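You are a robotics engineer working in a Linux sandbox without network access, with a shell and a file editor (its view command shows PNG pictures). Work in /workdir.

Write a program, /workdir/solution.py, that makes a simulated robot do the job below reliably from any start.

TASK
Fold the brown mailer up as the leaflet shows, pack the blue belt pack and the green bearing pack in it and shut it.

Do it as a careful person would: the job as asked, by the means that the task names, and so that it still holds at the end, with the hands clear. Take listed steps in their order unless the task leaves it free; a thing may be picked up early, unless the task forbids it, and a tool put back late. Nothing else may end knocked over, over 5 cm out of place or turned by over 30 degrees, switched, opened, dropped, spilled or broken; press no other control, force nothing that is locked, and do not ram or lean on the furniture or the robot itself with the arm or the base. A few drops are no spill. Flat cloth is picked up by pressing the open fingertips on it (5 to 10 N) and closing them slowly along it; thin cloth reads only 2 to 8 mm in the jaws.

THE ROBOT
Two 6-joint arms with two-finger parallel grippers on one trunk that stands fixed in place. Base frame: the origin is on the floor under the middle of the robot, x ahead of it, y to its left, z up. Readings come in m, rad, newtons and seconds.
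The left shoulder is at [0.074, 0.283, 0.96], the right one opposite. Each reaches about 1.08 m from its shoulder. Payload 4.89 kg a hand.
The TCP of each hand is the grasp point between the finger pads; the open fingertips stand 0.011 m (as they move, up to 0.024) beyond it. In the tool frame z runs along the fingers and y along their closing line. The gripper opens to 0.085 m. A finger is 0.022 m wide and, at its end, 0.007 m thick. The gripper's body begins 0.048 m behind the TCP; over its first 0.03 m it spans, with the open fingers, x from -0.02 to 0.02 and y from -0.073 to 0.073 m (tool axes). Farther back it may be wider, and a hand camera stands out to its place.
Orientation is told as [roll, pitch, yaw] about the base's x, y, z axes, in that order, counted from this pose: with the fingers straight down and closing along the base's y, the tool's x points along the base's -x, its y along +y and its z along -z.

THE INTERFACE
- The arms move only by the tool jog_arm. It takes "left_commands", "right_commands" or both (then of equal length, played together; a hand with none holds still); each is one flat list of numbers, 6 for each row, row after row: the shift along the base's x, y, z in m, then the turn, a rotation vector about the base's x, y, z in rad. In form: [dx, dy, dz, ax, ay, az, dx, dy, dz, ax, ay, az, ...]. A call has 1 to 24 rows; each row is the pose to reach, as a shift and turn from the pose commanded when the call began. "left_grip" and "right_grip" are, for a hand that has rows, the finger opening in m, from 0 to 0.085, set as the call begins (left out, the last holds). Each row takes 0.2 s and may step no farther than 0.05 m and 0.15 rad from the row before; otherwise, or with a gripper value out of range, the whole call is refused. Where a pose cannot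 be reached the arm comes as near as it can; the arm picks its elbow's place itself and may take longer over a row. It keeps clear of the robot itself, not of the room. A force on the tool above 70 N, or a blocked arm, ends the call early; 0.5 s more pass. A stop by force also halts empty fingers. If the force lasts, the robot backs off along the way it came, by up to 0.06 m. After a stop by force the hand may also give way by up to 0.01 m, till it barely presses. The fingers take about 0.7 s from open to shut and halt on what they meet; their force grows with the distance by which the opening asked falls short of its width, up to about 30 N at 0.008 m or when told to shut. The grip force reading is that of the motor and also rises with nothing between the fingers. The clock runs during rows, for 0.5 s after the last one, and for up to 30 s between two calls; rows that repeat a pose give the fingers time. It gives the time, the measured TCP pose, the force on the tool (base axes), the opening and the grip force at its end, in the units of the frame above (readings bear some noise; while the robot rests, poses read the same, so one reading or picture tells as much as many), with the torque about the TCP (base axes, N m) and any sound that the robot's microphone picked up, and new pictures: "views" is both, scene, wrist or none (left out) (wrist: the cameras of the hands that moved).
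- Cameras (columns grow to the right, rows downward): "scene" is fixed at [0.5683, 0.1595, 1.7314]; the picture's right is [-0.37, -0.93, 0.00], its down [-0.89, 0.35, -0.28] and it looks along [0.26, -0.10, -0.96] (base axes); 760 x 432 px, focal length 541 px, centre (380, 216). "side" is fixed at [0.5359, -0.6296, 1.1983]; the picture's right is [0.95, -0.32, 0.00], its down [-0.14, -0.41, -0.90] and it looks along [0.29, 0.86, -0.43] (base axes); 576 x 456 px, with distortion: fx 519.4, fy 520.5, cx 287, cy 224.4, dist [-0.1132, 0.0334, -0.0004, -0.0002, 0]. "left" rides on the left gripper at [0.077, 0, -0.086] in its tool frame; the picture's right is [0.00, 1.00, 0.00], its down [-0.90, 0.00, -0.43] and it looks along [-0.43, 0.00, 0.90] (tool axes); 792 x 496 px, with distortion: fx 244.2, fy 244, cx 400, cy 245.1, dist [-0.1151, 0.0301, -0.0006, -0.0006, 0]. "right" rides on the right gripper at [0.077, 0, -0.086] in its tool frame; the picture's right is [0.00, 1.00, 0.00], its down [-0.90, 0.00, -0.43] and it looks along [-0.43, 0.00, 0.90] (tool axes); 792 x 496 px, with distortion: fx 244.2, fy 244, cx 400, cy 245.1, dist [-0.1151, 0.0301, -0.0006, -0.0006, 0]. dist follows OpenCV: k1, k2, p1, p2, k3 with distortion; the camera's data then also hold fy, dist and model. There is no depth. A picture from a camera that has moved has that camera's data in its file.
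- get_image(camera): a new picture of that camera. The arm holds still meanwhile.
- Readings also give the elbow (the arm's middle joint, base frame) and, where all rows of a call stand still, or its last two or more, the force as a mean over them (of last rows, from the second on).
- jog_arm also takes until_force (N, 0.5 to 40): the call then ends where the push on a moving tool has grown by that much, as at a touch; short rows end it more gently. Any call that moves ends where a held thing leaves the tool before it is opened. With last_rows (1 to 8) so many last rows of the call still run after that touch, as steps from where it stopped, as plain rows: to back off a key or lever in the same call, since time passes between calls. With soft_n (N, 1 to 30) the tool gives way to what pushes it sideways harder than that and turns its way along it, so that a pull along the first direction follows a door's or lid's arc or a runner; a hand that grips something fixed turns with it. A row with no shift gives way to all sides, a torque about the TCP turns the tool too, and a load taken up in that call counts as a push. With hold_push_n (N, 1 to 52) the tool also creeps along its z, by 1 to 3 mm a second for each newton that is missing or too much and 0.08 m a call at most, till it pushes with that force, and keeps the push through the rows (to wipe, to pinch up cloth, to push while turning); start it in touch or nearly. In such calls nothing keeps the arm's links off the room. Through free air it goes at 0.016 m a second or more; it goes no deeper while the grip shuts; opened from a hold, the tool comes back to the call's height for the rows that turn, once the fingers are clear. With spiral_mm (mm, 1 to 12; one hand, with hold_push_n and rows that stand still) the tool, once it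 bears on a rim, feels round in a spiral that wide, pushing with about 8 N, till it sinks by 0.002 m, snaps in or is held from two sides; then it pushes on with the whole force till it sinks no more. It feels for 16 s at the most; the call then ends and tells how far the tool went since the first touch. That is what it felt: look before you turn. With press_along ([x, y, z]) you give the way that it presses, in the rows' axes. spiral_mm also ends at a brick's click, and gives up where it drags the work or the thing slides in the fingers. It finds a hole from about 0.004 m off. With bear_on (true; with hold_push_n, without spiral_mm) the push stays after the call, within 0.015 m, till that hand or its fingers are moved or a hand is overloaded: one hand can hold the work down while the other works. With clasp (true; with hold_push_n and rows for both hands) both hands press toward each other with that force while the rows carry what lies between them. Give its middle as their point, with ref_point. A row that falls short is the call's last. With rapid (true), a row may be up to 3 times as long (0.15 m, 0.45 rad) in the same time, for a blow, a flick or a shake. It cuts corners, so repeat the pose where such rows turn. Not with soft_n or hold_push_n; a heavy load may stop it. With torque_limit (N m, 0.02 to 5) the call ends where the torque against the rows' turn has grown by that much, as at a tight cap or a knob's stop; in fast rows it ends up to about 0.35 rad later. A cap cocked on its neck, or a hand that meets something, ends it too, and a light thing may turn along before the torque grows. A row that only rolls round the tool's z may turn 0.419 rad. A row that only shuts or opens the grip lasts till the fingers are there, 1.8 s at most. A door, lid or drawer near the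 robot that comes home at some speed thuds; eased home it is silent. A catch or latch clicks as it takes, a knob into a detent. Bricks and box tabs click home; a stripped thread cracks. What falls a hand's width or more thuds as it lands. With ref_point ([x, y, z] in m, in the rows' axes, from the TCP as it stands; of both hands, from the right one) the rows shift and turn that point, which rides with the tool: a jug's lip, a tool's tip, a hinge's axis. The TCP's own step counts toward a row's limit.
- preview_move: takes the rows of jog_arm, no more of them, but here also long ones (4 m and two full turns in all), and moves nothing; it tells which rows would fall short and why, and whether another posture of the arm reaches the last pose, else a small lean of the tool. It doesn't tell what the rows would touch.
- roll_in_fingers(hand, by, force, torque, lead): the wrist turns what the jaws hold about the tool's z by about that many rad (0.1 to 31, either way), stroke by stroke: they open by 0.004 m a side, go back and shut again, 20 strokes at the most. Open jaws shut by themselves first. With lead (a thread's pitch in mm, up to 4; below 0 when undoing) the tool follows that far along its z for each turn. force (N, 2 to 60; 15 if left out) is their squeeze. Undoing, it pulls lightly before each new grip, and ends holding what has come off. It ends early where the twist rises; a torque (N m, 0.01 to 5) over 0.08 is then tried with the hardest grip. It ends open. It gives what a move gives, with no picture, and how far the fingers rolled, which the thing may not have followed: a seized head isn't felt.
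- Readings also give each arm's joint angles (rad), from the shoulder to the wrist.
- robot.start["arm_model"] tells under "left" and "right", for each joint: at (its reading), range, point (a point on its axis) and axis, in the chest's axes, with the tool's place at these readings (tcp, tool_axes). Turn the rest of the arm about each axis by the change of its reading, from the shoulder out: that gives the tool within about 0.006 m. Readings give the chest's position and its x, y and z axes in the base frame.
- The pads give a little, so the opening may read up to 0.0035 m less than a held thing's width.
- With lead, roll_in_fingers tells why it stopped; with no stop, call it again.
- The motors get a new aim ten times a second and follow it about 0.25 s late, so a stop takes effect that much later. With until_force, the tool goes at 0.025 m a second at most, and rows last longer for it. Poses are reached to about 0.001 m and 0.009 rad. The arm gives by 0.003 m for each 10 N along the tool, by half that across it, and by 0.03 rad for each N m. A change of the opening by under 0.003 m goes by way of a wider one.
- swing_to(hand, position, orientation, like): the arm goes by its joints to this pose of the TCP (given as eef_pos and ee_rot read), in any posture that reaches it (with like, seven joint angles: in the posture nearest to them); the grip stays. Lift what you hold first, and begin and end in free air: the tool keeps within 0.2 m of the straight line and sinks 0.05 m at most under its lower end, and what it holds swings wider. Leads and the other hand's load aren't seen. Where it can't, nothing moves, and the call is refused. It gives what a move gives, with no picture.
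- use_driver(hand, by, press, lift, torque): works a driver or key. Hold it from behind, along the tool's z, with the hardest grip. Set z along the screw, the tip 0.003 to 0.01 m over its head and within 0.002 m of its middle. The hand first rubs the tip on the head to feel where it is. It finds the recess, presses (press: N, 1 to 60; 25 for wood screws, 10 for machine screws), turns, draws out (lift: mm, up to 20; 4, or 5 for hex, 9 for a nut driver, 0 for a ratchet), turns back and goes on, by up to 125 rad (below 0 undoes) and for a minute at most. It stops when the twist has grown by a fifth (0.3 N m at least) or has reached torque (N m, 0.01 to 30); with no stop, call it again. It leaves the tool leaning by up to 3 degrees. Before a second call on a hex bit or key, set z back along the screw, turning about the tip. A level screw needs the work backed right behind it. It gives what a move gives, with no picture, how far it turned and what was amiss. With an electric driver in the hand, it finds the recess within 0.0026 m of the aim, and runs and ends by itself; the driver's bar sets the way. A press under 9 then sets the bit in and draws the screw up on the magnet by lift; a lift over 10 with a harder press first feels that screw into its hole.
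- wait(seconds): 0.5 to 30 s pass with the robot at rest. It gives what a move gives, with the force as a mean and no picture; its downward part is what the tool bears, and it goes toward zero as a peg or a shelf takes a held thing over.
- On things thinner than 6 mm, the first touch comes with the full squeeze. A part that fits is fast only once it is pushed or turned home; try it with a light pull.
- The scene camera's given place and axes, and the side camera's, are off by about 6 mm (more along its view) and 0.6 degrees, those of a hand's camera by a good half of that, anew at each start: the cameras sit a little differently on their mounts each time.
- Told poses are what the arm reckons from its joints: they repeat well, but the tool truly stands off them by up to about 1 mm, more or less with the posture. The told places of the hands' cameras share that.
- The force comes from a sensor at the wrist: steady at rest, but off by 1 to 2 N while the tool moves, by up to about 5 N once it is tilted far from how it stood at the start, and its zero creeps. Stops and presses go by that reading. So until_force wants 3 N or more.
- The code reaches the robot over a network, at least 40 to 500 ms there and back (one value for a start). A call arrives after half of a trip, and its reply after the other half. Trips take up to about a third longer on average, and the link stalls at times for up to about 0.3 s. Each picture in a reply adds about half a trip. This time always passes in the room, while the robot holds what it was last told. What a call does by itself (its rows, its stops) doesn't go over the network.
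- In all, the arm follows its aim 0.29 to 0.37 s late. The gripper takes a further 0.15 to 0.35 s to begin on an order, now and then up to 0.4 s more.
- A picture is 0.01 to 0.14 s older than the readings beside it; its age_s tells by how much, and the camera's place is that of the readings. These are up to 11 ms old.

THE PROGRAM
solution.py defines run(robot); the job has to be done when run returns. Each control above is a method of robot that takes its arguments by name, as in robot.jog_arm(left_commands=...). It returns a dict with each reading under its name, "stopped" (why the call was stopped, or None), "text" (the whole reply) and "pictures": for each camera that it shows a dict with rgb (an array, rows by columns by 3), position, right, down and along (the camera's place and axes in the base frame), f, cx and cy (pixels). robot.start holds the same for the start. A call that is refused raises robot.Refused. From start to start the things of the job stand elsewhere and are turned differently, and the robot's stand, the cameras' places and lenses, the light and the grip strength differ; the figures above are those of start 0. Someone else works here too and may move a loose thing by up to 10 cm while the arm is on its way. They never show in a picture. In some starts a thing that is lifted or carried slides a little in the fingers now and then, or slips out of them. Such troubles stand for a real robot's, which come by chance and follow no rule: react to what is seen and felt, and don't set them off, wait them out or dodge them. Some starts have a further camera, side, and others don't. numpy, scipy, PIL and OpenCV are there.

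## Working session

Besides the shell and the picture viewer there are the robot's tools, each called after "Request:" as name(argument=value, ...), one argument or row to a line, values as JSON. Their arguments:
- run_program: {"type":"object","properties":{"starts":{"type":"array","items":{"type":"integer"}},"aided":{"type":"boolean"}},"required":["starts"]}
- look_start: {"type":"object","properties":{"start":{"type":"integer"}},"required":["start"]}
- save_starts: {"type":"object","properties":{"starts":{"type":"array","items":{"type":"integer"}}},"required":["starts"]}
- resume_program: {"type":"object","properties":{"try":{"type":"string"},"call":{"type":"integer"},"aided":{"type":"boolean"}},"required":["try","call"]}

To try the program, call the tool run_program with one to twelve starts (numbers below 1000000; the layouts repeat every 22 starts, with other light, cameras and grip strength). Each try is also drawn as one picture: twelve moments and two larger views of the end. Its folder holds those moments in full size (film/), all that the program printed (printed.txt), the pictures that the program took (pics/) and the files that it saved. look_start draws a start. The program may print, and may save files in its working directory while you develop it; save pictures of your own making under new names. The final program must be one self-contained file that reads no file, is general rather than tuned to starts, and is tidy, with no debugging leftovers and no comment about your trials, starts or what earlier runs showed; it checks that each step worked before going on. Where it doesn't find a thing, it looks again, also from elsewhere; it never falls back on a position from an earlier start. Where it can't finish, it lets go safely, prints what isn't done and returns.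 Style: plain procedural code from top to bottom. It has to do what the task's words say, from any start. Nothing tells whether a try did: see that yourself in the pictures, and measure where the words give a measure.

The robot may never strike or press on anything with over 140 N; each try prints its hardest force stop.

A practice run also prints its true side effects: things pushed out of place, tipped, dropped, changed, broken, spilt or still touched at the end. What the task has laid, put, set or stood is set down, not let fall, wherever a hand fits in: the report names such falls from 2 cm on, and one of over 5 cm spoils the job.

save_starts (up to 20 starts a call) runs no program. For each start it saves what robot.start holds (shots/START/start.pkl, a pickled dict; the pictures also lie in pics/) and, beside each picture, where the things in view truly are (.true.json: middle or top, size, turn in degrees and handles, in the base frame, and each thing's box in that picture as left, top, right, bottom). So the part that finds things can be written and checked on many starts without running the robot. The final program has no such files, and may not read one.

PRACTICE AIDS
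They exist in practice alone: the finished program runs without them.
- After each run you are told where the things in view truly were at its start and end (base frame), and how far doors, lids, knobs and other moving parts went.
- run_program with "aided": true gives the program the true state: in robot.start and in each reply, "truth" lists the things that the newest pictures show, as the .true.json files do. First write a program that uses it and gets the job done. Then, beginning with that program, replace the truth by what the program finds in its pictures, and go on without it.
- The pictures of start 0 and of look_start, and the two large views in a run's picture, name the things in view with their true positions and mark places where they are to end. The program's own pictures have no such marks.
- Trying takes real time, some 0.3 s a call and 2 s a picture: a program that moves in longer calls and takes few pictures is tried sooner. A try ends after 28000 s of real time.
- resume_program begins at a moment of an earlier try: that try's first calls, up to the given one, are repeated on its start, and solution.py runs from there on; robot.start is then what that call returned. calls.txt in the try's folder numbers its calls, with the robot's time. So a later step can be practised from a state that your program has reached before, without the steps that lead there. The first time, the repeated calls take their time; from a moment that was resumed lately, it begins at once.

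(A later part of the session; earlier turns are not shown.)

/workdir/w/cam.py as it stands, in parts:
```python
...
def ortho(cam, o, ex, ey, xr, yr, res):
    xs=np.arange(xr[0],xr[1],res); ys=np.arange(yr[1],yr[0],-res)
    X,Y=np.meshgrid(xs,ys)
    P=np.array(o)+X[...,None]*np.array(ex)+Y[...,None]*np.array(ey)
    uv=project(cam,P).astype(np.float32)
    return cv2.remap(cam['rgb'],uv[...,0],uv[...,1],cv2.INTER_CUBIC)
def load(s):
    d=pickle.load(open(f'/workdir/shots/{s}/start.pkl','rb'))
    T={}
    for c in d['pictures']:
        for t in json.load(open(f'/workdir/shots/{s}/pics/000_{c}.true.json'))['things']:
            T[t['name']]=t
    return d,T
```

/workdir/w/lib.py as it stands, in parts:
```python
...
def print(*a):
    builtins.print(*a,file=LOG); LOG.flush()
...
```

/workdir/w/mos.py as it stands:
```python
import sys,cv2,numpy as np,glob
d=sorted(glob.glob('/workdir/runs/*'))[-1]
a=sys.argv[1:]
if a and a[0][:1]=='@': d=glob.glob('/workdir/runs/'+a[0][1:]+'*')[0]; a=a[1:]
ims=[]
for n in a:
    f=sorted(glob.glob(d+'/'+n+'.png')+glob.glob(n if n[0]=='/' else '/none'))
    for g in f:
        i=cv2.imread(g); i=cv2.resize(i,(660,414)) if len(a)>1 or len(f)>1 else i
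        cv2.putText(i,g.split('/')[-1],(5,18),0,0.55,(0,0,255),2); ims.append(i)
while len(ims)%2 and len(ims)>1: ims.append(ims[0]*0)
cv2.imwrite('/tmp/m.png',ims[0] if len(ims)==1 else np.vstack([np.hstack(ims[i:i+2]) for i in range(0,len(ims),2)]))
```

Request:
resume_program(
  try="031_start7",
  call=287,
  aided=true,
)

```text
start 7: the program ran to its end; ended at 431 s after 41 calls; force stops 0; side effects: none; picture: runs/032_start7/film.png
truly, at the start (base frame, m): brown mailer middle [0.751, 0.106, 0.741], turned -95.0 degrees; blue belt pack middle [0.933, 0.372, 0.748], turned -41.0 degrees; brown mailer inside top [0.755, 0.106, 0.743], turned -95.0 degrees; green bearing pack middle [0.914, -0.151, 0.748], turned 3.0 degrees; brown mailer right inner wall middle [0.735, -0.08, 0.741], turned to 0.0 degrees (shut 90.0, open 0.0); brown mailer left front ear middle [0.677, 0.228, 0.741], turned to -0.0 degrees (shut 90.0, open 0.0); green cloth middle [0.738, -0.399, 0.755], its own corners [[0.784, -0.355, 0.741], [0.672, -0.386, 0.741], [0.655, -0.457, 0.741], [0.863, -0.426, 0.741]], 30% lying open; brown mailer right front ear middle [0.657, -0.001, 0.741], turned to -0.0 degrees (shut 90.0, open 0.0); brown mailer right wall top middle [0.738, -0.048, 0.741], turned to 0.0 degrees (shut 90.0, open 0.0); brown mailer left inner wall middle [0.767, 0.292, 0.741], turned to 0.0 degrees (shut 90.0, open 0.0); brown mailer left wall top middle [0.764, 0.261, 0.741], turned to 0.0 degrees (shut 90.0, open 0.0); brown mailer left outer wall middle [0.761, 0.228, 0.741], turned to -0.0 degrees (shut 90.0, open 0.0); brown mailer right outer wall middle [0.74, -0.016, 0.741], turned to -0.0 degrees (shut 90.0, open 0.0); purple dusting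 nozzle middle [0.902, -0.305, 0.779], turned -90.0 degrees; brown mailer front wall middle [0.666, 0.114, 0.741], turned to 0.0 degrees (shut 90.0, open 0.0); brown mailer right back ear middle [0.825, -0.015, 0.741], turned to 0.0 degrees (shut 90.0, open 0.0)
truly, at the end (base frame, m): brown mailer middle [0.703, 0.098, 0.741], turned -86.0 degrees; blue belt pack middle [0.732, 0.1, 0.751], turned -86.0 degrees; green bearing pack middle [0.689, 0.097, 0.751], turned -86.0 degrees; brown mailer lid middle [0.703, 0.098, 0.797], turned to 91.0 degrees (shut 90.0, open 0.0); brown mailer left wall top middle [0.697, 0.188, 0.799], turned to 91.2 degrees (shut 90.0, open 0.0); brown mailer right wall top middle [0.709, 0.008, 0.8], turned to 90.0 degrees (shut 90.0, open 0.0); brown mailer tuck flap middle [0.649, 0.094, 0.769], turned to 88.5 degrees (shut 90.0, open 0.0); brown mailer front wall middle [0.645, 0.094, 0.77], turned to 86.8 degrees (shut 90.0, open 0.0); brown mailer left lid wing middle [0.697, 0.178, 0.776], turned to 93.3 degrees (shut 90.0, open 0.0); brown mailer left front ear middle [0.663, 0.185, 0.771], turned to 89.5 degrees (shut 90.0, open 0.0); brown mailer left inner wall middle [0.697, 0.184, 0.771], turned to 88.1 degrees (shut 90.0, open 0.0); brown mailer right outer wall middle [0.71, 0.004, 0.771], turned to 89.5 degrees (shut 90.0, open 0.0); brown mailer left outer wall middle [0.696, 0.191, 0.771], turned to 89.5 degrees (shut 90.0, open 0.0); brown mailer right lid wing middle [0.709, 0.017, 0.776], turned to 93.4 degrees (shut 90.0, open 0.0); brown mailer right inner wall middle [0.709, 0.011, 0.771], turned to 89.3 degrees (shut 90.0, open 0.0); brown mailer back wall middle [0.759, 0.102, 0.771], turned to 91.3 degrees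 (shut 90.0, open 0.0)
truly, parts that move: brown mailer right inner wall turns from 90 (shut) to 0 (open) degrees: 0 at the start, 0 to 89.4 on the way, 89.3 at the end; brown mailer left front ear turns from 90 (shut) to 0 (open) degrees: -0 at the start, -0 to 89.5 on the way, 89.5 at the end; brown mailer right front ear turns from 90 (shut) to 0 (open) degrees: -0 at the start, -0 to 89.5 on the way, 89.5 at the end; brown mailer right wall top turns from 90 (shut) to 0 (open) degrees: 0 at the start, 0 to 90 on the way, 90 at the end; brown mailer left inner wall turns from 90 (shut) to 0 (open) degrees: 0 at the start, 0 to 88.1 on the way, 88.1 at the end; brown mailer left wall top turns from 90 (shut) to 0 (open) degrees: 0 at the start, 0 to 91.2 on the way, 91.2 at the end; brown mailer left outer wall turns from 90 (shut) to 0 (open) degrees: -0 at the start, -0 to 89.5 on the way, 89.5 at the end; brown mailer right outer wall turns from 90 (shut) to 0 (open) degrees: -0 at the start, -0 to 90.3 on the way, 89.5 at the end
```

```bash
cd /workdir; ./lg; python3 w/mos.py s0_right s1_right s2_right s3_right s5_right s7_right
```

```text
/workdir/runs/032_start7
   A  #2 [0, 0, 1] -86.0 0 bw=91 fw=87 LW=172 l=-15 RW=172 tf=64
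   A rest #7 [-1, 2, 1] -87.0 0 bw=91 fw=87 LW=93 l=-14 RW=93 tf=64
press #11 R[97.4 -15.4 57.4] F[0.3 -4.5 17.6]
   A  #15 [0, 0, 1] -87.0 0 bw=91 fw=87 LW=93 l=-14 RW=93 tf=64
lid #16 L[-20.2 -52.0 111.7] F[-0.2 1.0 0.9] w78.8 R[96.9 -14.9 57.2] F[0.2 -4.7 17.8]
   A  #18 [0, 0, 1] -87.0 0 fw=87 LW=93 l=51 RW=93 tf=64
flap #20 L[-20.0 -6.6 80.2] F[0.7 -3.7 1.7] w70.6 R[97.1 -14.7 57.1] F[0.5 -3.8 17.2]
   A  #22 [0, 0, 1] -87.0 0 bw=91 fw=87 LW=93 l=55 RW=93 tf=117
in #23 L[-20.2 -13.9 76.5] F[0.0 4.1 2.9] w72.2 R[97.1 -14.6 57.1] F[0.9 -3.8 17.4]
   A  #25 [0, 0, 1] -87.0 0 bw=91 fw=87 LW=93 l=60 RW=93 tf=107
   !!#26 stopped in row 4 (left hand): the held thing left the tool; the commanded pose is now the measured one
down #27 L[-20.1 -37.3 63.7] F[1.1 1.6 2.0] w70.6 R[97.4 -14.6 57.0] F[0.9 -2.9 16.7]
   A  #29 [-1, -1, 1] -86.0 0 fw=87 LW=93 l=85 RW=93 tf=94
shut #30 L[-20.2 -34.3 55.8] F[0.4 3.8 13.0] w72.2 R[97.4 -14.5 56.9] F[1.7 -2.7 19.3]
   A  #32 [-1, -1, 1] -86.0 0 fw=87 LW=93 l=91 RW=93 tf=88
   A rest #35 [-1, -1, 1] -86.0 0 bw=91 fw=87 LW=93 l=91 RW=93 tf=88
   A end #40 [-1, -1, 1] -86.0 0 bw=91 fw=87 LW=93 l=91 RW=93 tf=88
```

View /tmp/m.png

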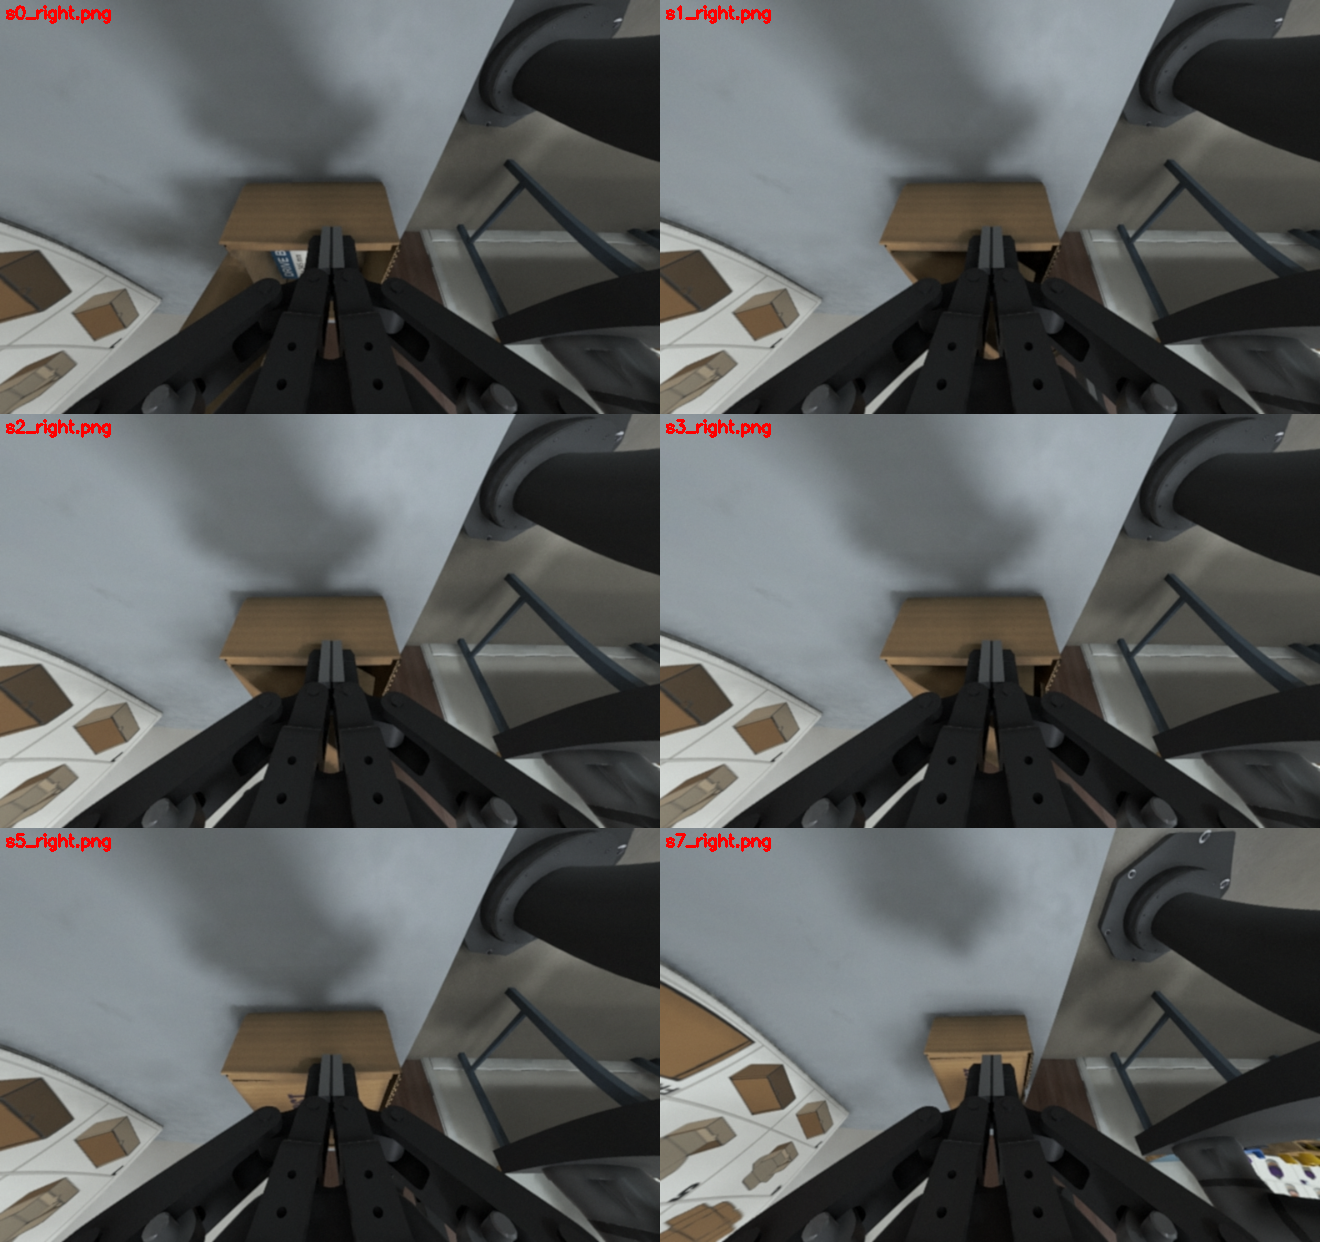

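```bash
cd /workdir
cp w/steps.py w/steps_032.py
```

```text
(no output)
```

View /workdir/runs/032_start7/film.png

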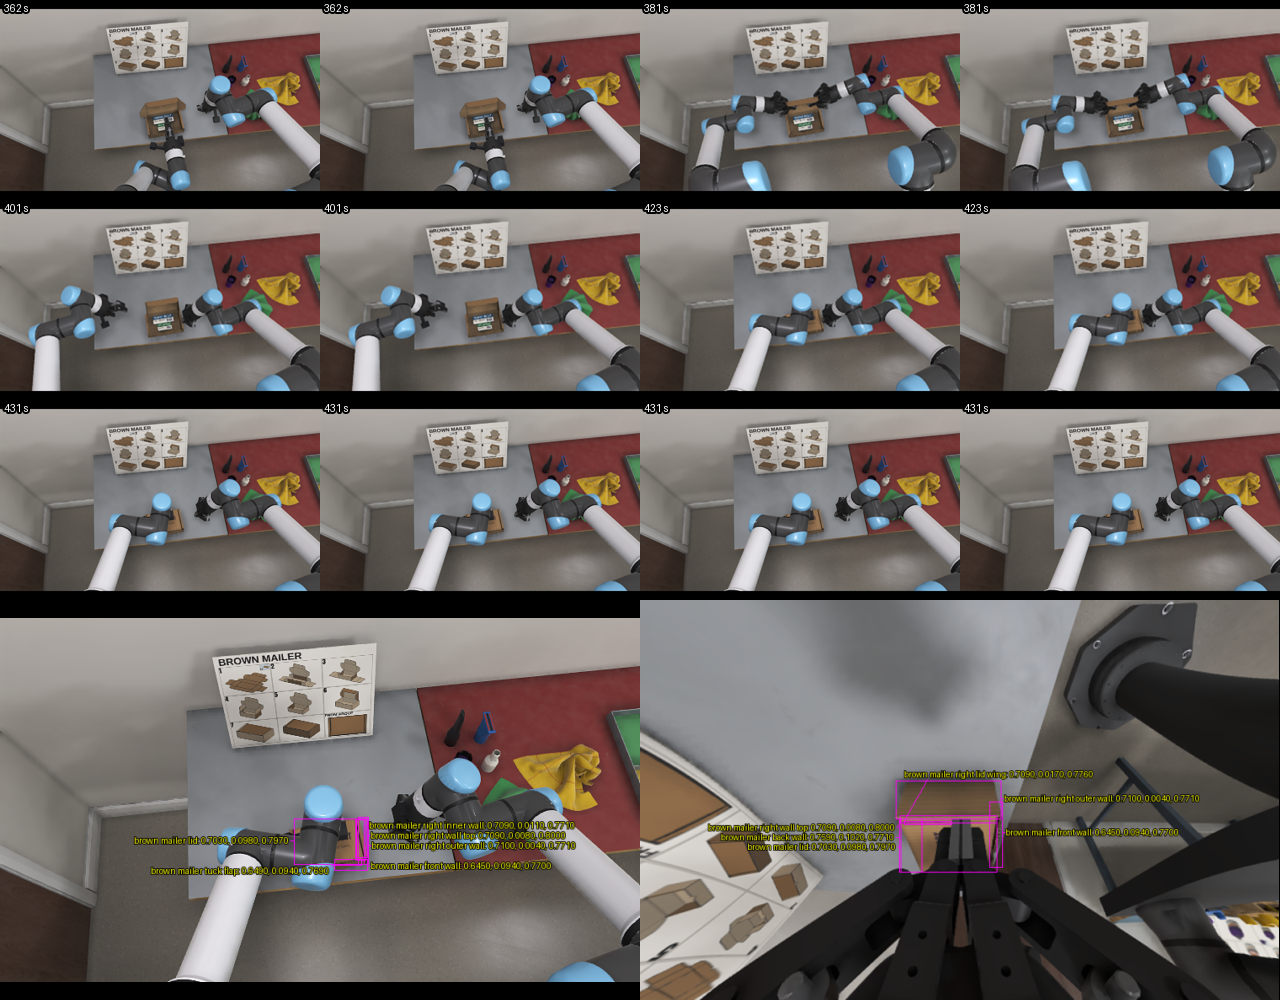

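```bash
cd /workdir; sed -n '/^def back_wall/,/^def hold_base/p' runs/011_start7/solution.py; sed -n '/^def run/,$p' runs/011_start7/solution.py; cut -c1-200 runs/011_start7/log.txt; for r in 013 014 024 026 027 028; do echo == $r; sed -n '/^def run/,$p' runs/${r}_start7/solution.py; done
```

```text
def back_wall():
    RL=lean(65,180,0)
    RH=lean(52,-90,-90); off=(11,0,tipz(60))
    H=lambda x,y,z: tip([x,y,z],RH,off)
    move(left=tip([-170,175,60],RL),right=H(0,-100,25),rg=60)
    go('right',H(0,-100,-24),step=0.008,hold=1); angles(('left',),'seesaw')
    go('left',[tip([-160,175,13],RL),tip([-72,175,13],RL)],step=0.03); rep('under')
    go('right',[H(0,-100,10)],step=0.008)
    go('right',[H(0,-100,55),H(-10,-8,55),H(-10,-8,20)]); angles(('right',),'propped'); bear('right',28); rep('hold'); angles(('right',),'held')
    def at(a):
        t=np.clip((a-30)/60,0,1)
        r=118; d=np.interp(a,[10,60,140],[12,9,10])
        return tip([-72,56.5+r*cd(a)+d*sd(a),1.5+r*sd(a)-d*cd(a)],lean(65,180-20*t,-20*t))
    cur=10
    for top in (45,90,120,145):
        go('left',[at(a) for a in range(cur+5,top+1,5)],hold=1); cur=top; rep('arc%d'%top); angles(('left',))
    angles(('scene',),'top','top')
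    R=at(90)[1]; R=S['M'].T@R
    go('left',[at(a) for a in (135,125,115,105,95,85,75,65,55)]+[tip([-190,135,100],R)])
    unbear('right'); go('right',[H(-10,-8,50),H(0,-130,80)]); angles(('right',),'rest'); frame()
def hold_base(h):
def run(robot):
    init(robot); frame()
    pull((0.642,0.10,-90)); back_wall()
    hold_base('left'); front_wall(); ears('right')
    free_base('left'); angles(('left','right')); frame(); hold_base('right'); ears('left')
table #3 L[-153.0 71.4 -0.9] F[0.7 -0.0 0.9]
table #4 R[152.7 71.6 -1.4] F[-0.0 -0.6 0.6]
pulled #5 L[-148.4 66.4 -0.4] F[-1.6 0.6 -0.2] R[147.9 66.7 -1.3] F[1.8 -0.0 -0.1]
   A  #8 [0, -1, 1] -90.0 0 
   A seesaw #11 [0, -3, 11] -90.0 21 
under #12 L[-72.9 174.6 12.9] F[-0.9 -0.0 -1.8] R[-0.2 -92.9 -16.3] F[0.1 -1.1 3.1] w60.1
   A propped #15 [0, -4, 9] -90.0 17 
hold #17 L[-72.6 174.4 12.7] F[-0.7 -0.9 -4.9] R[-10.8 0.7 10.2] F[2.8 0.8 24.6] w61.2
   A held #18 [0, -3, 1] -91.0 0 bw=14 LW=33 l=4
arc45 #19 L[-73.0 146.9 78.4] F[-2.5 0.5 -2.6] R[-10.8 0.6 10.2] F[0.7 1.0 27.6] w61.6
   A  #20 [0, -3, 1] -91.0 0 bw=44 LW=38 l=7
arc90 #21 L[-72.5 65.4 120.1] F[-1.6 0.7 0.9] R[-10.7 0.5 10.2] F[1.3 0.1 28.0] w61.6
   A  #22 [0, -3, 1] -91.0 0 bw=86 LW=18 l=7
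arc120 #23 L[-72.6 5.0 108.8] F[-1.2 -0.2 0.3] R[-10.7 0.5 10.2] F[1.0 0.6 27.9] w61.6
   A  #24 [0, -3, 1] -91.0 0 bw=116 LW=18 l=6
arc145 #25 L[-72.1 -26.5 86.5] F[3.9 20.6 25.2] R[-11.1 -0.9 10.0] F[2.6 -2.4 27.0] w61.6
   A  #26 [0, -4, 1] -90.0 0 bw=142 lbe=-16 LW=26 l=-11 rbe=-16
   A top #27 [0, -4, 1] -90.0 0 bw=142 lbe=-16 LW=26 l=-11 rbe=-16
   off right 13
   A rest #31 [0, -4, 1] -90.0 0 bw=71 lbe=-2 LW=18
hold #34 L[-41.6 21.7 1.9] F[-1.3 -7.4 25.4] w51.5 R[-1.0 -121.1 89.8] F[-0.2 -0.7 1.9] w64.7
arc100 #36 L[-41.6 22.9 1.8] F[-0.2 -5.1 24.5] w51.1 R[54.6 -58.4 45.7] F[-0.2 -4.2 0.5]
   A  #37 [0, 2, 1] -90.0 0 bw=71 fw=96 lbe=-2 LW=18
arc120 #38 L[-41.6 23.0 1.8] F[-0.3 -4.8 23.7] w51.1 R[54.7 -41.5 42.7] F[-0.0 -4.0 2.0]
   A  #39 [0, 2, 1] -90.0 0 bw=71 fw=114 lbe=-2 LW=18 rbe=-2
arc140 #40 L[-41.6 23.0 1.8] F[-0.3 -4.5 23.6] w51.1 R[54.4 -26.7 33.8] F[-0.1 -2.1 4.8]
   A  #41 [0, 2, 1] -90.0 0 bw=71 fw=132 lbe=-2 LW=18 rbe=-2
   A rest #43 [0, 2, 1] -90.0 0 bw=71 fw=68 lbe=-2 LW=18 rbe=-2
ear90 #45 R[100.0 -32.8 37.8] F[0.5 -0.9 -1.2]
   A  #46 [0, 2, 1] -90.0 0 bw=71 fw=74 lbe=-2 rbe=-2 rfe=87
ear #47 R[64.1 -41.7 34.4] F[-0.3 -0.1 0.0]
   A  #48 [0, 2, 1] -90.0 0 bw=71 fw=61 lbe=-2 LW=18 rbe=-2 rfe=150
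   A rest #50 [0, 2, 1] -90.0 0 bw=71 fw=60 lbe=-2 LW=18 rfe=78
   off right 14
ear90 #52 R[100.1 29.7 36.4] F[-0.4 -0.1 -0.7]
   A  #53 [-9, 3, 1] -88.0 0 bw=77 fw=60 lbe=-2 rbe=76 rfe=78
ear #54 R[63.3 38.3 32.7] F[0.3 -1.0 -0.5]
   A  #55 [-9, 3, 1] -88.0 0 bw=70 fw=60 lbe=-2 rbe=133 rfe=78
   A rest #57 [-9, 3, 1] -88.0 0 bw=69 fw=60 lbe=-2 LW=18 rbe=68
   A  #61 [-9, 3, 1] -88.0 0 lbe=-2 LW=18 rbe=68 rfe=78
hold #64 L[-150.8 2.8 132.3] F[0.6 -0.0 -0.2] w56.2 R[41.1 22.5 1.3] F[1.6 -7.6 26.3] w51.9
ear90 #66 L[-99.9 -37.7 40.9] F[-1.0 0.0 -0.7]
   A  #67 [10, 2, 1] -84.0 0 bw=68 fw=61 lbe=-2 lfe=73 rbe=68 rfe=78
ear #68 L[-63.8 -46.2 36.4] F[-0.5 0.1 0.2]
   A  #69 [10, 2, 1] -84.0 0 bw=68 fw=55 lbe=-2 lfe=127 rbe=68 rfe=78
   A rest #71 [10, 2, 1] -84.0 0 bw=68 fw=56 lfe=65 rbe=68 rfe=78
ear90 #73 L[-99.9 31.6 37.8] F[-0.8 -0.1 -1.3]
   A  #74 [10, 2, 1] -84.0 0 bw=75 fw=56 lbe=74 lfe=65 LW=18 rbe=68 rfe=78
ear #75 L[-63.7 40.7 35.3] F[-3.1 -1.1 0.4]
   A  #76 [10, 2, 1] -84.0 0 bw=60 fw=56 lbe=143 lfe=65 LW=71 rbe=68 rfe=78
   A rest #78 [10, 2, 1] -84.0 0 bw=64 fw=56 lbe=73 LW=34 rbe=68 rfe=78
== 013
def run(robot):
    init(robot); frame()
    pull((0.642,0.10,-90)); back_wall()
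    hold_base('left'); front_wall(); ears('right')
    free_base('left'); angles(('left','right')); frame(); hold_base('right'); ears('left')
    lift_side('left'); free_base('right'); angles(('left','right')); frame(); hold_far('right'); wrap_side('left')
== 014
def run(robot):
    init(robot); angles(('left','right')); frame()
    right_walls('left'); lift_side('left'); free_base('right'); angles(('left','right')); frame(); hold_far('right'); wrap_side('left')
== 024
def run(robot):
    init(robot); angles(('left','right')); frame()
    h='left'
    for i in range(4):
        go(h,shift(h,[0,0,-5]),step=0.003,hold=1); rep('drag',(h,)); angles((h,),'','d%d'%i)
        if force(h)[2]>42: break
    sync(h)
    go(h,shift(h,[0,0,4]),30,hold=4); angles((h,),'open','w6')
    go(h,shift(h,[0,-10,70]),hold=1); angles(('left','right'),'released','w7')
    R=lean(30,-90,-90)
    def at(a,r=80): return tip([-30,56.5+r*sd(a)-6*cd(a),59.5+r*cd(a)+6*sd(a)],R)
    go(h,[tip([-30,0,140],R),at(-10)],0)
    a0=0
    for a in (25,50,75,100):
        go(h,[at(b) for b in range(a0,a+1,5)],until_force=15); rep('lid',(h,)); angles((h,)); stop=S['r']['stopped']; a0=a
        if stop: break
    go(h,[at(b) for b in range(a-10,-1,-10)],hold=1); angles((h,'scene'),'rest','lid')
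== 026
def run(robot):
    init(robot); angles(('left','right')); frame()
    ear_hold('right'); guard(45)
    h='left'; lid_back(h,105); angles(('left','right')); frame(); wrap_side(h); guard(30)
    squeeze(h,[120,140,160,178]); seat(h)
    go(h,shift(h,[0,0,4]),30,hold=4); angles((h,),'open','w6')
    go(h,shift(h,[0,-20,70]),hold=1); angles(('left','right'),'released','w7')
== 027
def run(robot):
    init(robot); angles(('left','right')); frame()
    h='left'; s=-1
    go(h,shift(h,[0,0,3]),hold=1); go(h,shift(h,[0,0,0]),0,hold=3); rep('shut'); angles((h,),'','w4')
    print({k:v for k,v in S['T']['brown mailer left inner wall'].items()}); print(L(S['T']['brown mailer left inner wall']['pivot']))
    go(h,shift(h,[0,0,0]),30,hold=4); angles((h,),'open','w6')
    go(h,shift(h,[0,-20,70]),hold=1)
    R=lean(0,0,-90); P=lambda z: tip([s*87,0,z],R)
    go(h,[P(90),P(70)],0,hold=2)
    go(h,P(55),until_force=4); rep('touch',(h,))
    for i in range(4):
        go(h,shift(h,[0,0,-3]),step=0.002,hold=2); rep('press',(h,)); angles((h,))
    go(h,P(100)); angles((h,),'off','w7')
    R=lean(25,0,-90)@rz(0); go(h,tip([-60,0,110],lean(0,0,-90))); angles((h,),'off','w8')
== 028
def run(robot):
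    init(robot); angles(('left','right')); frame()
    hold_roll('left'); ear_free('right'); angles(('left','right')); frame()
    lift_side('right'); angles(('left','right')); frame(); roll_side('right')
    go('right',shift('right',[90,0,40])); free_roll('left'); angles(('left','right','scene'),'end','end')
```

```bash
cd /workdir; ls shots/0 shots/0/pics 2>/dev/null; cat w/cam.py; python3 - <<'E'
import json,glob,numpy as np
for i in range(24):
    T={}
    for f in glob.glob('shots/%d/**/*.true.json'%i,recursive=True):
        j=json.load(open(f)); j=j if isinstance(j,list) else j.get('things',j)
        for x in j: T[x['name']]=x
    g=lambda k:(np.round(T[k]['centre'][:2],3).tolist(),T[k].get('yaw')) if k in T else None
    print(i,g('brown mailer'),'B',g('blue belt pack'),'G',g('green bearing pack'),[ (k.split()[0][:3],np.round(v['centre'][:2],2).tolist()) for k,v in T.items() if 'nozzle' in k or 'cloth' in k or 'duster' in k])
print([ (k,v.get('size')) for k,v in T.items() if 'mailer' not in k])
print(T['brown mailer']); print(T['brown mailer lid'])
E
```

```text
shots/0:
pics
start.pkl

shots/0/pics:
000_left.json
000_left.png
000_left.true.json
000_right.json
000_right.png
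000_right.true.json
000_scene.json
000_scene.png
000_scene.true.json
000_side.json
000_side.png
000_side.true.json
import numpy as np, cv2, pickle, json
def project(cam, P):
    P=np.asarray(P,float)
    d=P-np.array(cam['position'])
    x=d@np.array(cam['right']); y=d@np.array(cam['down']); z=d@np.array(cam['along'])
    z=np.where(z<1e-4,1e-4,z)
    x=x/z;y=y/z
    if cam.get('dist') is not None:
        k1,k2,p1,p2,k3=cam['dist']
        r2=x*x+y*y
        g=1+k1*r2+k2*r2*r2+k3*r2**3
        x,y=x*g+2*p1*x*y+p2*(r2+2*x*x), y*g+p1*(r2+2*y*y)+2*p2*x*y
    return np.stack([cam['f']*x+cam['cx'],cam.get('fy',cam['f'])*y+cam['cy']],-1)
def ortho(cam, o, ex, ey, xr, yr, res):
    xs=np.arange(xr[0],xr[1],res); ys=np.arange(yr[1],yr[0],-res)
    X,Y=np.meshgrid(xs,ys)
    P=np.array(o)+X[...,None]*np.array(ex)+Y[...,None]*np.array(ey)
    uv=project(cam,P).astype(np.float32)
    return cv2.remap(cam['rgb'],uv[...,0],uv[...,1],cv2.INTER_CUBIC)
def load(s):
    d=pickle.load(open(f'/workdir/shots/{s}/start.pkl','rb'))
    T={}
    for c in d['pictures']:
        for t in json.load(open(f'/workdir/shots/{s}/pics/000_{c}.true.json'))['things']:
            T[t['name']]=t
    return d,T
0 ([0.774, 0.085], -61.0) B ([0.754, 0.39], -80.0) G ([0.78, -0.173], -176.0) []
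1 ([0.741, 0.135], -93.0) B ([0.956, 0.346], -83.0) G ([0.829, -0.112], -158.0) [('pur', [0.9, -0.36]), ('gre', [0.74, -0.45])]
2 ([0.746, 0.159], -106.0) B ([0.927, 0.406], -30.0) G ([0.954, -0.094], 153.0) [('pur', [0.9, -0.3]), ('gre', [0.74, -0.4]), ('whi', [0.9, -0.4]), ('bla', [1.0, -0.3])]
3 ([0.745, 0.05], -90.0) B ([0.836, 0.354], -87.0) G ([0.858, -0.163], -85.0) [('gre', [0.74, -0.4]), ('pur', [0.9, -0.3]), ('whi', [0.9, -0.4])]
4 ([0.764, 0.074], -125.0) B ([0.756, 0.306], -144.0) G ([0.841, -0.225], -141.0) [('pur', [0.9, -0.36]), ('gre', [0.74, -0.45])]
5 ([0.722, 0.198], -109.0) B ([0.972, 0.399], 59.0) G ([0.895, -0.048], -104.0) [('yel', [0.85, -0.52]), ('gre', [0.74, -0.3])]
6 ([0.778, 0.12], -123.0) B ([0.935, 0.309], -29.0) G ([0.941, -0.15], 115.0) [('gre', [0.74, -0.45])]
7 ([0.751, 0.106], -95.0) B ([0.933, 0.372], -41.0) G ([0.914, -0.151], 3.0) [('gre', [0.74, -0.4]), ('pur', [0.9, -0.3])]
8 ([0.727, 0.124], -66.0) B ([0.843, 0.401], 65.0) G ([0.976, 0.019], -65.0) [('gre', [0.74, -0.35])]
9 ([0.621, 0.149], 31.0) B ([0.287, 0.276], -105.0) G ([0.871, 0.414], -163.0) []
10 ([0.734, 0.095], -89.0) B ([0.884, 0.345], -12.0) G ([0.975, -0.192], 111.0) [('gre', [0.74, -0.45])]
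11 ([0.759, 0.139], -90.0) B ([0.844, 0.421], -76.0) G ([0.917, -0.093], -117.0) [('gre', [0.74, -0.35]), ('pur', [0.9, -0.26])]
12 ([0.603, 0.123], -2.0) B ([0.333, 0.224], 170.0) G ([0.798, 0.315], -20.0) []
13 ([0.749, 0.162], -101.0) B ([0.938, 0.381], 65.0) G ([0.956, -0.12], -61.0) []
14 ([0.762, 0.108], -111.0) B ([0.878, 0.44], 160.0) G ([0.803, -0.124], 101.0) [('gre', [0.74, -0.35])]
15 ([0.736, 0.165], -76.0) B ([0.887, 0.394], 29.0) G ([0.974, -0.035], 62.0) [('gre', [0.74, -0.35])]
16 ([0.778, 0.233], -67.0) B ([1.033, 0.486], -94.0) G ([0.973, -0.028], -58.0) []
17 ([0.767, 0.057], -119.0) B ([0.936, 0.29], 0.0) G ([0.927, -0.266], 49.0) [('gre', [0.74, -0.45]), ('pur', [0.9, -0.36])]
18 ([0.781, 0.16], -71.0) B ([0.965, 0.397], 168.0) G ([1.032, -0.019], -159.0) []
19 ([0.726, 0.112], -103.0) B ([0.964, 0.332], 106.0) G ([1.054, -0.146], 34.0) [('gre', [0.74, -0.4]), ('pur', [0.9, -0.3])]
20 ([0.738, 0.015], -100.0) B ([0.929, 0.25], -125.0) G ([0.819, -0.203], -24.0) [('gre', [0.74, -0.45]), ('pur', [0.9, -0.36])]
21 ([0.759, 0.257], -90.0) B ([0.952, 0.445], -14.0) G ([0.973, -0.041], 135.0) []
22 ([0.774, 0.085], -61.0) B ([0.754, 0.39], -80.0) G ([0.78, -0.173], -176.0) [('gre', [0.74, -0.4])]
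23 ([0.741, 0.135], -93.0) B ([0.956, 0.346], -83.0) G ([0.829, -0.112], -158.0) []
[('blue belt pack', [0.11, 0.045, 0.016]), ('green bearing pack', [0.075, 0.04, 0.016])]
{'name': 'brown mailer', 'centre': [0.741, 0.135, 0.741], 'size': [0.186, 0.113, 0.003], 'yaw': -93.0, 'tilt': 0, 'foot_top_z': [0.74, 0.743], 'box': [224, 240, 350, 309]}Traceback (most recent call last):
  File "<stdin>", line 10, in <module>
KeyError: 'brown mailer lid'
```

```bash
cd /workdir; cat > /tmp/o.py <<'E'
import sys; sys.path.insert(0,'/workdir/w')
from cam import *
ims=[]
for s in range(22):
    d,T=load(s)
    im=ortho(d['pictures']['scene'],[0,0,.74],[0,-1,0],[1,0,0],(-.7,.5),(.5 if s not in(9,12) else .2,1.25 if s not in (9,12) else .95),.0032)[:234,:375].copy()
    for y in (0.4,0.1,-0.2):
        u=int((-y+.7)/.0032); cv2.line(im,(u,222),(u,233),(255,0,0),1)
    cv2.putText(im,str(s),(3,18),0,.7,(255,0,0),2); ims.append(im[...,::-1])
ims+= [ims[0]*0]*2
cv2.imwrite('/tmp/m.png',np.vstack([np.hstack(ims[i:i+4]) for i in range(0,24,4)]))
E
python3 /tmp/o.py
```

```text
(no output)
```

View /tmp/m.png

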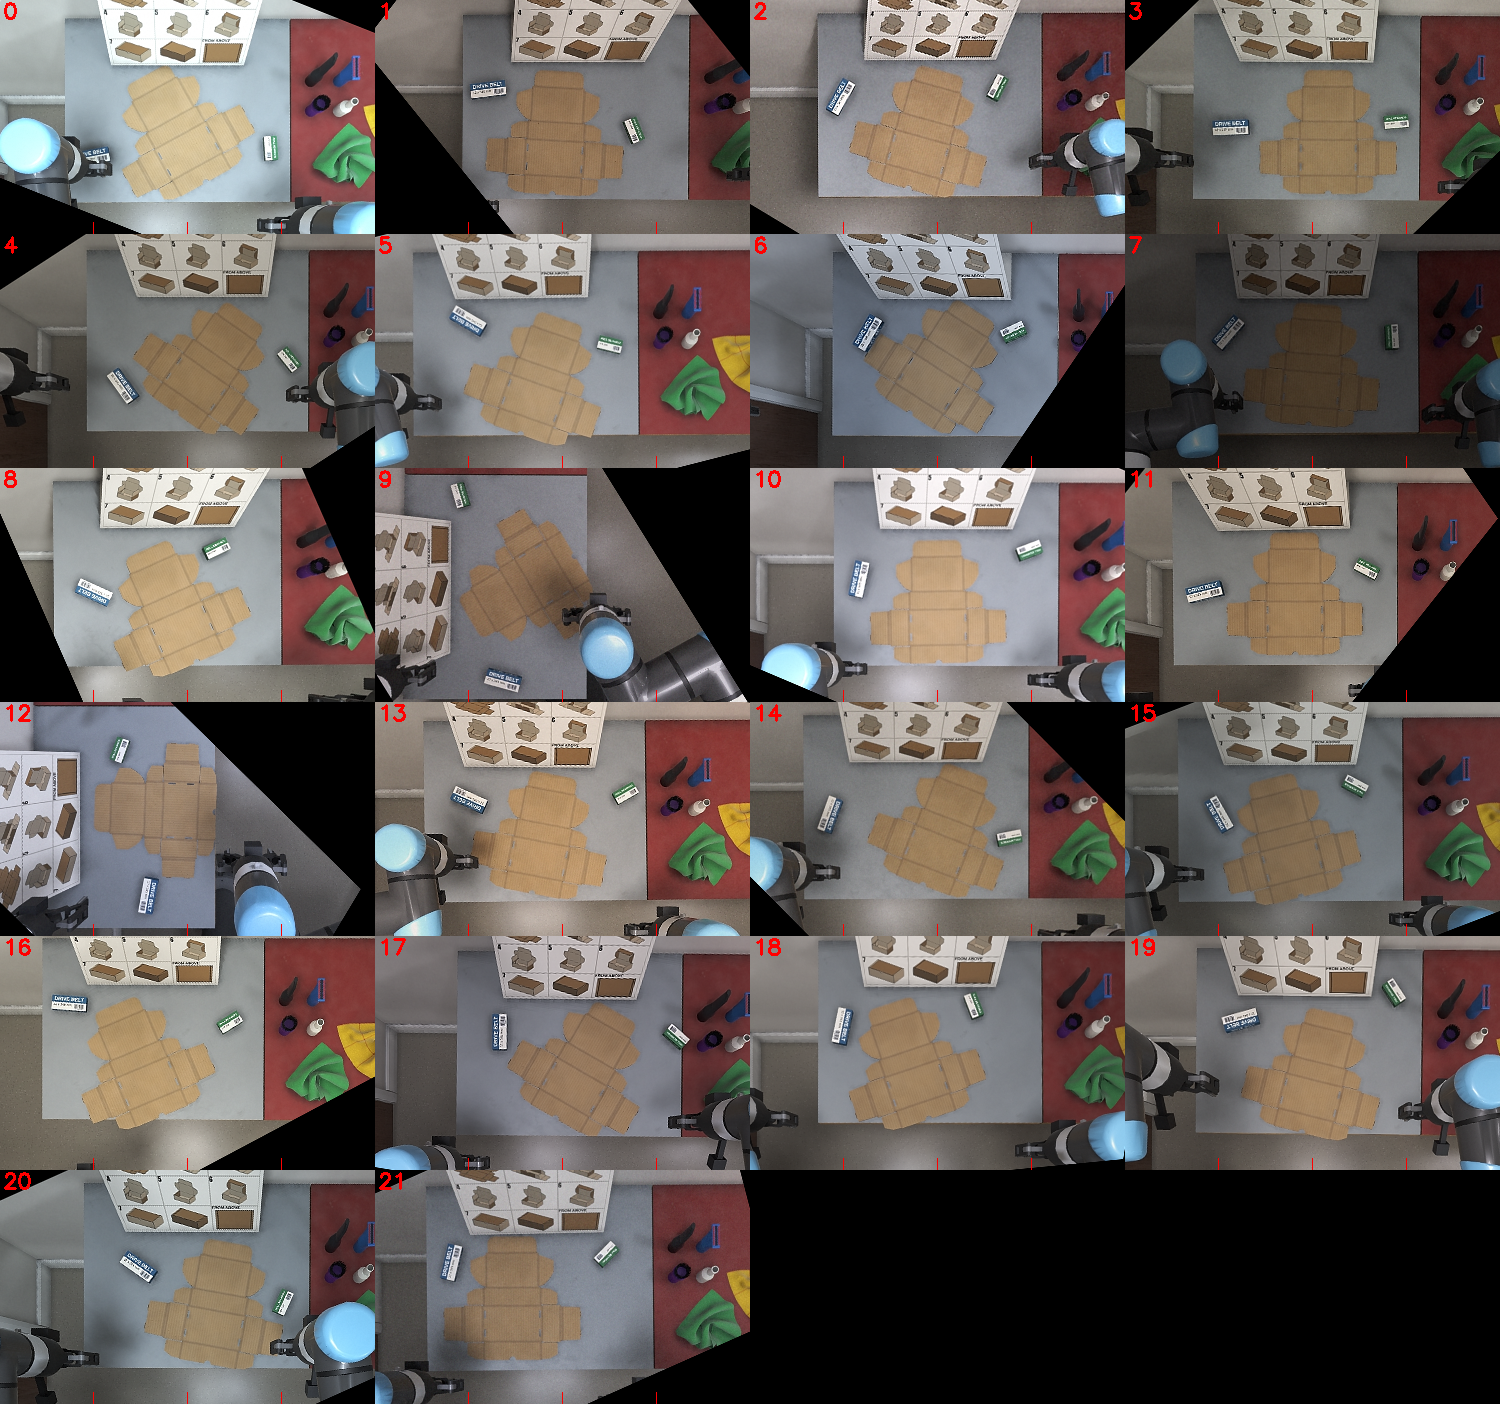

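```bash
cd /workdir; cat > /tmp/o.py <<'E'
import sys; sys.path.insert(0,'/workdir/w')
from cam import *
def R(a): a=np.radians(a); return np.array([[np.cos(a),-np.sin(a)],[np.sin(a),np.cos(a)]])
def dist(t,p):
    q=np.abs(R(t['yaw']).T@(p-np.array(t['centre'][:2])))-np.array(t['size'][:2])/2
    return np.linalg.norm(np.maximum(q,0))*1000
for s in range(22):
    d,T=load(s); m=T['brown mailer']; c=np.array(m['centre'][:2]); out='%2d'%s
    for k,sg in (('blue belt pack',-1),('green bearing pack',1)):
        t=T[k]; p=np.array(t['centre'][:2])
        l0=R(m['yaw']).T@(p-c)*1000
        g=np.array([0.692 if s==16 else 0.642,np.clip(c[1],0.05,0.16)])
        l1=R(-90).T@(p-g)*1000
        out+='  %s init%s fingerclear %3.0f final%s'%(k[0],np.round(l0).astype(int),dist(t,c+R(m['yaw'])@np.array([sg*.153,.072])),np.round(l1).astype(int))
    print(out)
for s in range(24):
    d,T=load(s)
    for k,v in T.items():
        if 'mailer' not in k and 'pack' not in k and s in(2,5): print(k,{a:b for a,b in v.items() if a not in('name','box')})
E
python3 /tmp/o.py
```

```text
 0  b init[-276  130] fingerclear  81 final[-305  112]  g init[ 229 -120] fingerclear 166 final[258 138]
 1  b init[-222  204] fingerclear 119 final[-211  314]  g init[242 101] fingerclear  73 final[247 187]
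 2  b init[-287  106] fingerclear 116 final[-247  285]  g init[186 270] fingerclear 163 final[253 312]
 3  b init[-304   91] fingerclear  95 final[-304  194]  g init[213 113] fingerclear  30 final[213 216]
 4  b init[-185 -140] fingerclear 188 final[-232  114]  g init[201 235] fingerclear 149 final[299 199]
 5  b init[-271  171] fingerclear  95 final[-239  330]  g init[176 244] fingerclear 149 final[208 253]
 6  b init[-244   29] fingerclear  71 final[-189  293]  g init[138 284] fingerclear 170 final[270 299]
 7  b init[-281  158] fingerclear 132 final[-266  291]  g init[242 185] fingerclear 104 final[257 272]
 8  b init[-206  219] fingerclear  96 final[-277  201]  g init[197 185] fingerclear  92 final[105 334]
 9  b init[-221  281] fingerclear 180 final[-127 -355]  g init[351  98] fingerclear 157 final[-265  229]
10  b init[-247  154] fingerclear  88 final[-250  242]  g init[291 236] fingerclear 172 final[287 333]
11  b init[-282   85] fingerclear  70 final[-282  202]  g init[232 158] fingerclear  92 final[232 275]
12  b init[-273   92] fingerclear  67 final[-101 -309]  g init[188 199] fingerclear 111 final[-192  156]
13  b init[-251  144] fingerclear  62 final[-221  296]  g init[237 257] fingerclear 161 final[280 314]
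14  b init[-352  -11] fingerclear 179 final[-332  236]  g init[202 121] fingerclear  30 final[232 161]
15  b init[-186  202] fingerclear  79 final[-234  245]  g init[252 183] fingerclear 128 final[195 332]
16  b init[-133  334] fingerclear 224 final[-326  341]  g init[316  78] fingerclear 125 final[188 281]
17  b init[-286   35] fingerclear 112 final[-233  294]  g init[205 297] fingerclear 210 final[323 285]
18  b init[-164  251] fingerclear 122 final[-237  323]  g init[251 179] fingerclear 105 final[179 390]
19  b init[-268  182] fingerclear 130 final[-220  322]  g init[178 378] fingerclear 268 final[258 412]
20  b init[-265  147] fingerclear  78 final[-200  287]  g init[201 118] fingerclear  24 final[253 177]
21  b init[-188  193] fingerclear  68 final[-285  310]  g init[298 214] fingerclear 165 final[201 331]
purple dusting nozzle {'centre': [0.902, -0.305, 0.779], 'size': [0.047, 0.047, 0.079], 'yaw': -90.0, 'tilt': 0, 'foot_top_z': [0.74, 0.819]}
green cloth {'centre': [0.738, -0.399, 0.755], 'corners': [[0.743, -0.504, 0.753], [0.863, -0.426, 0.741], [0.73, -0.308, 0.741], [0.655, -0.457, 0.741]], 'top_z': 0.799, 'own_corners': [[0.784, -0.355, 0.741], [0.672, -0.386, 0.741], [0.655, -0.457, 0.741], [0.863, -0.426, 0.741]], 'lies_open': 0.3}
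white narrow nozzle {'centre': [0.902, -0.395, 0.782], 'size': [0.038, 0.038, 0.085], 'yaw': -90.0, 'tilt': 0, 'foot_top_z': [0.74, 0.825]}
black slim nozzle {'centre': [0.997, -0.305, 0.815], 'size': [0.038, 0.038, 0.15], 'yaw': -90.0, 'tilt': 0, 'foot_top_z': [0.74, 0.89]}
yellow duster {'centre': [0.854, -0.522, 0.757], 'corners': [[0.746, -0.57, 0.749], [0.928, -0.593, 0.742], [0.915, -0.373, 0.741], [0.769, -0.446, 0.743]], 'top_z': 0.796, 'own_corners': [[0.92, -0.575, 0.741], [0.813, -0.579, 0.749], [0.746, -0.57, 0.749], [0.915, -0.373, 0.741]], 'lies_open': 0.38}
green cloth {'centre': [0.738, -0.299, 0.755], 'corners': [[0.743, -0.404, 0.753], [0.863, -0.326, 0.741], [0.73, -0.208, 0.741], [0.655, -0.357, 0.741]], 'top_z': 0.799, 'own_corners': [[0.784, -0.255, 0.741], [0.672, -0.286, 0.741], [0.655, -0.357, 0.741], [0.863, -0.326, 0.741]], 'lies_open': 0.3}
```

```bash
cd /workdir; ls runs/032_start7/pics | head -12; ls runs/032_start7/pics | wc -l; du -sh runs; df -h . | tail -1; cat runs/032_start7/pics/$(ls runs/032_start7/pics | grep json | sed -n 3p) | cut -c1-1500; python3 -c "
import pickle
s=pickle.load(open('shots/7/start.pkl','rb'))
print({k:v for k,v in s['pictures']['left'].items() if k!='rgb'})"
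```

```text
339_right.json
339_right.png
340_left.json
340_left.png
341_right.json
341_right.png
345_left.json
345_left.png
346_right.json
346_right.png
354_left.json
354_left.png
44
536M	runs
/dev/vda        252G  2.1G   80G   3% /
{"position": [0.8075, 0.0003, 0.9707], "right": [0.9681, 0.0687, -0.2413], "down": [-0.1102, -0.7477, -0.6549], "along": [-0.2254, 0.6605, -0.7162], "f": 244.2, "cx": 400.0, "cy": 245.1, "fy": 244.0, "dist": [-0.1151, 0.0301, -0.0006, -0.0006, 0], "model": "radial", "age_s": 0.034}
{'position': array([0.5211, 0.3532, 1.147 ]), 'right': array([ 0.0021,  1.    , -0.0018]), 'down': array([ 0.9031, -0.0011,  0.4294]), 'along': array([ 0.4294, -0.0026, -0.9031]), 'f': 244.2, 'cx': 400.0, 'cy': 245.1, 'fy': 244.0, 'dist': array([-0.1151,  0.0301, -0.0006, -0.0006,  0.    ]), 'model': 'radial', 'age_s': 0.043}
```

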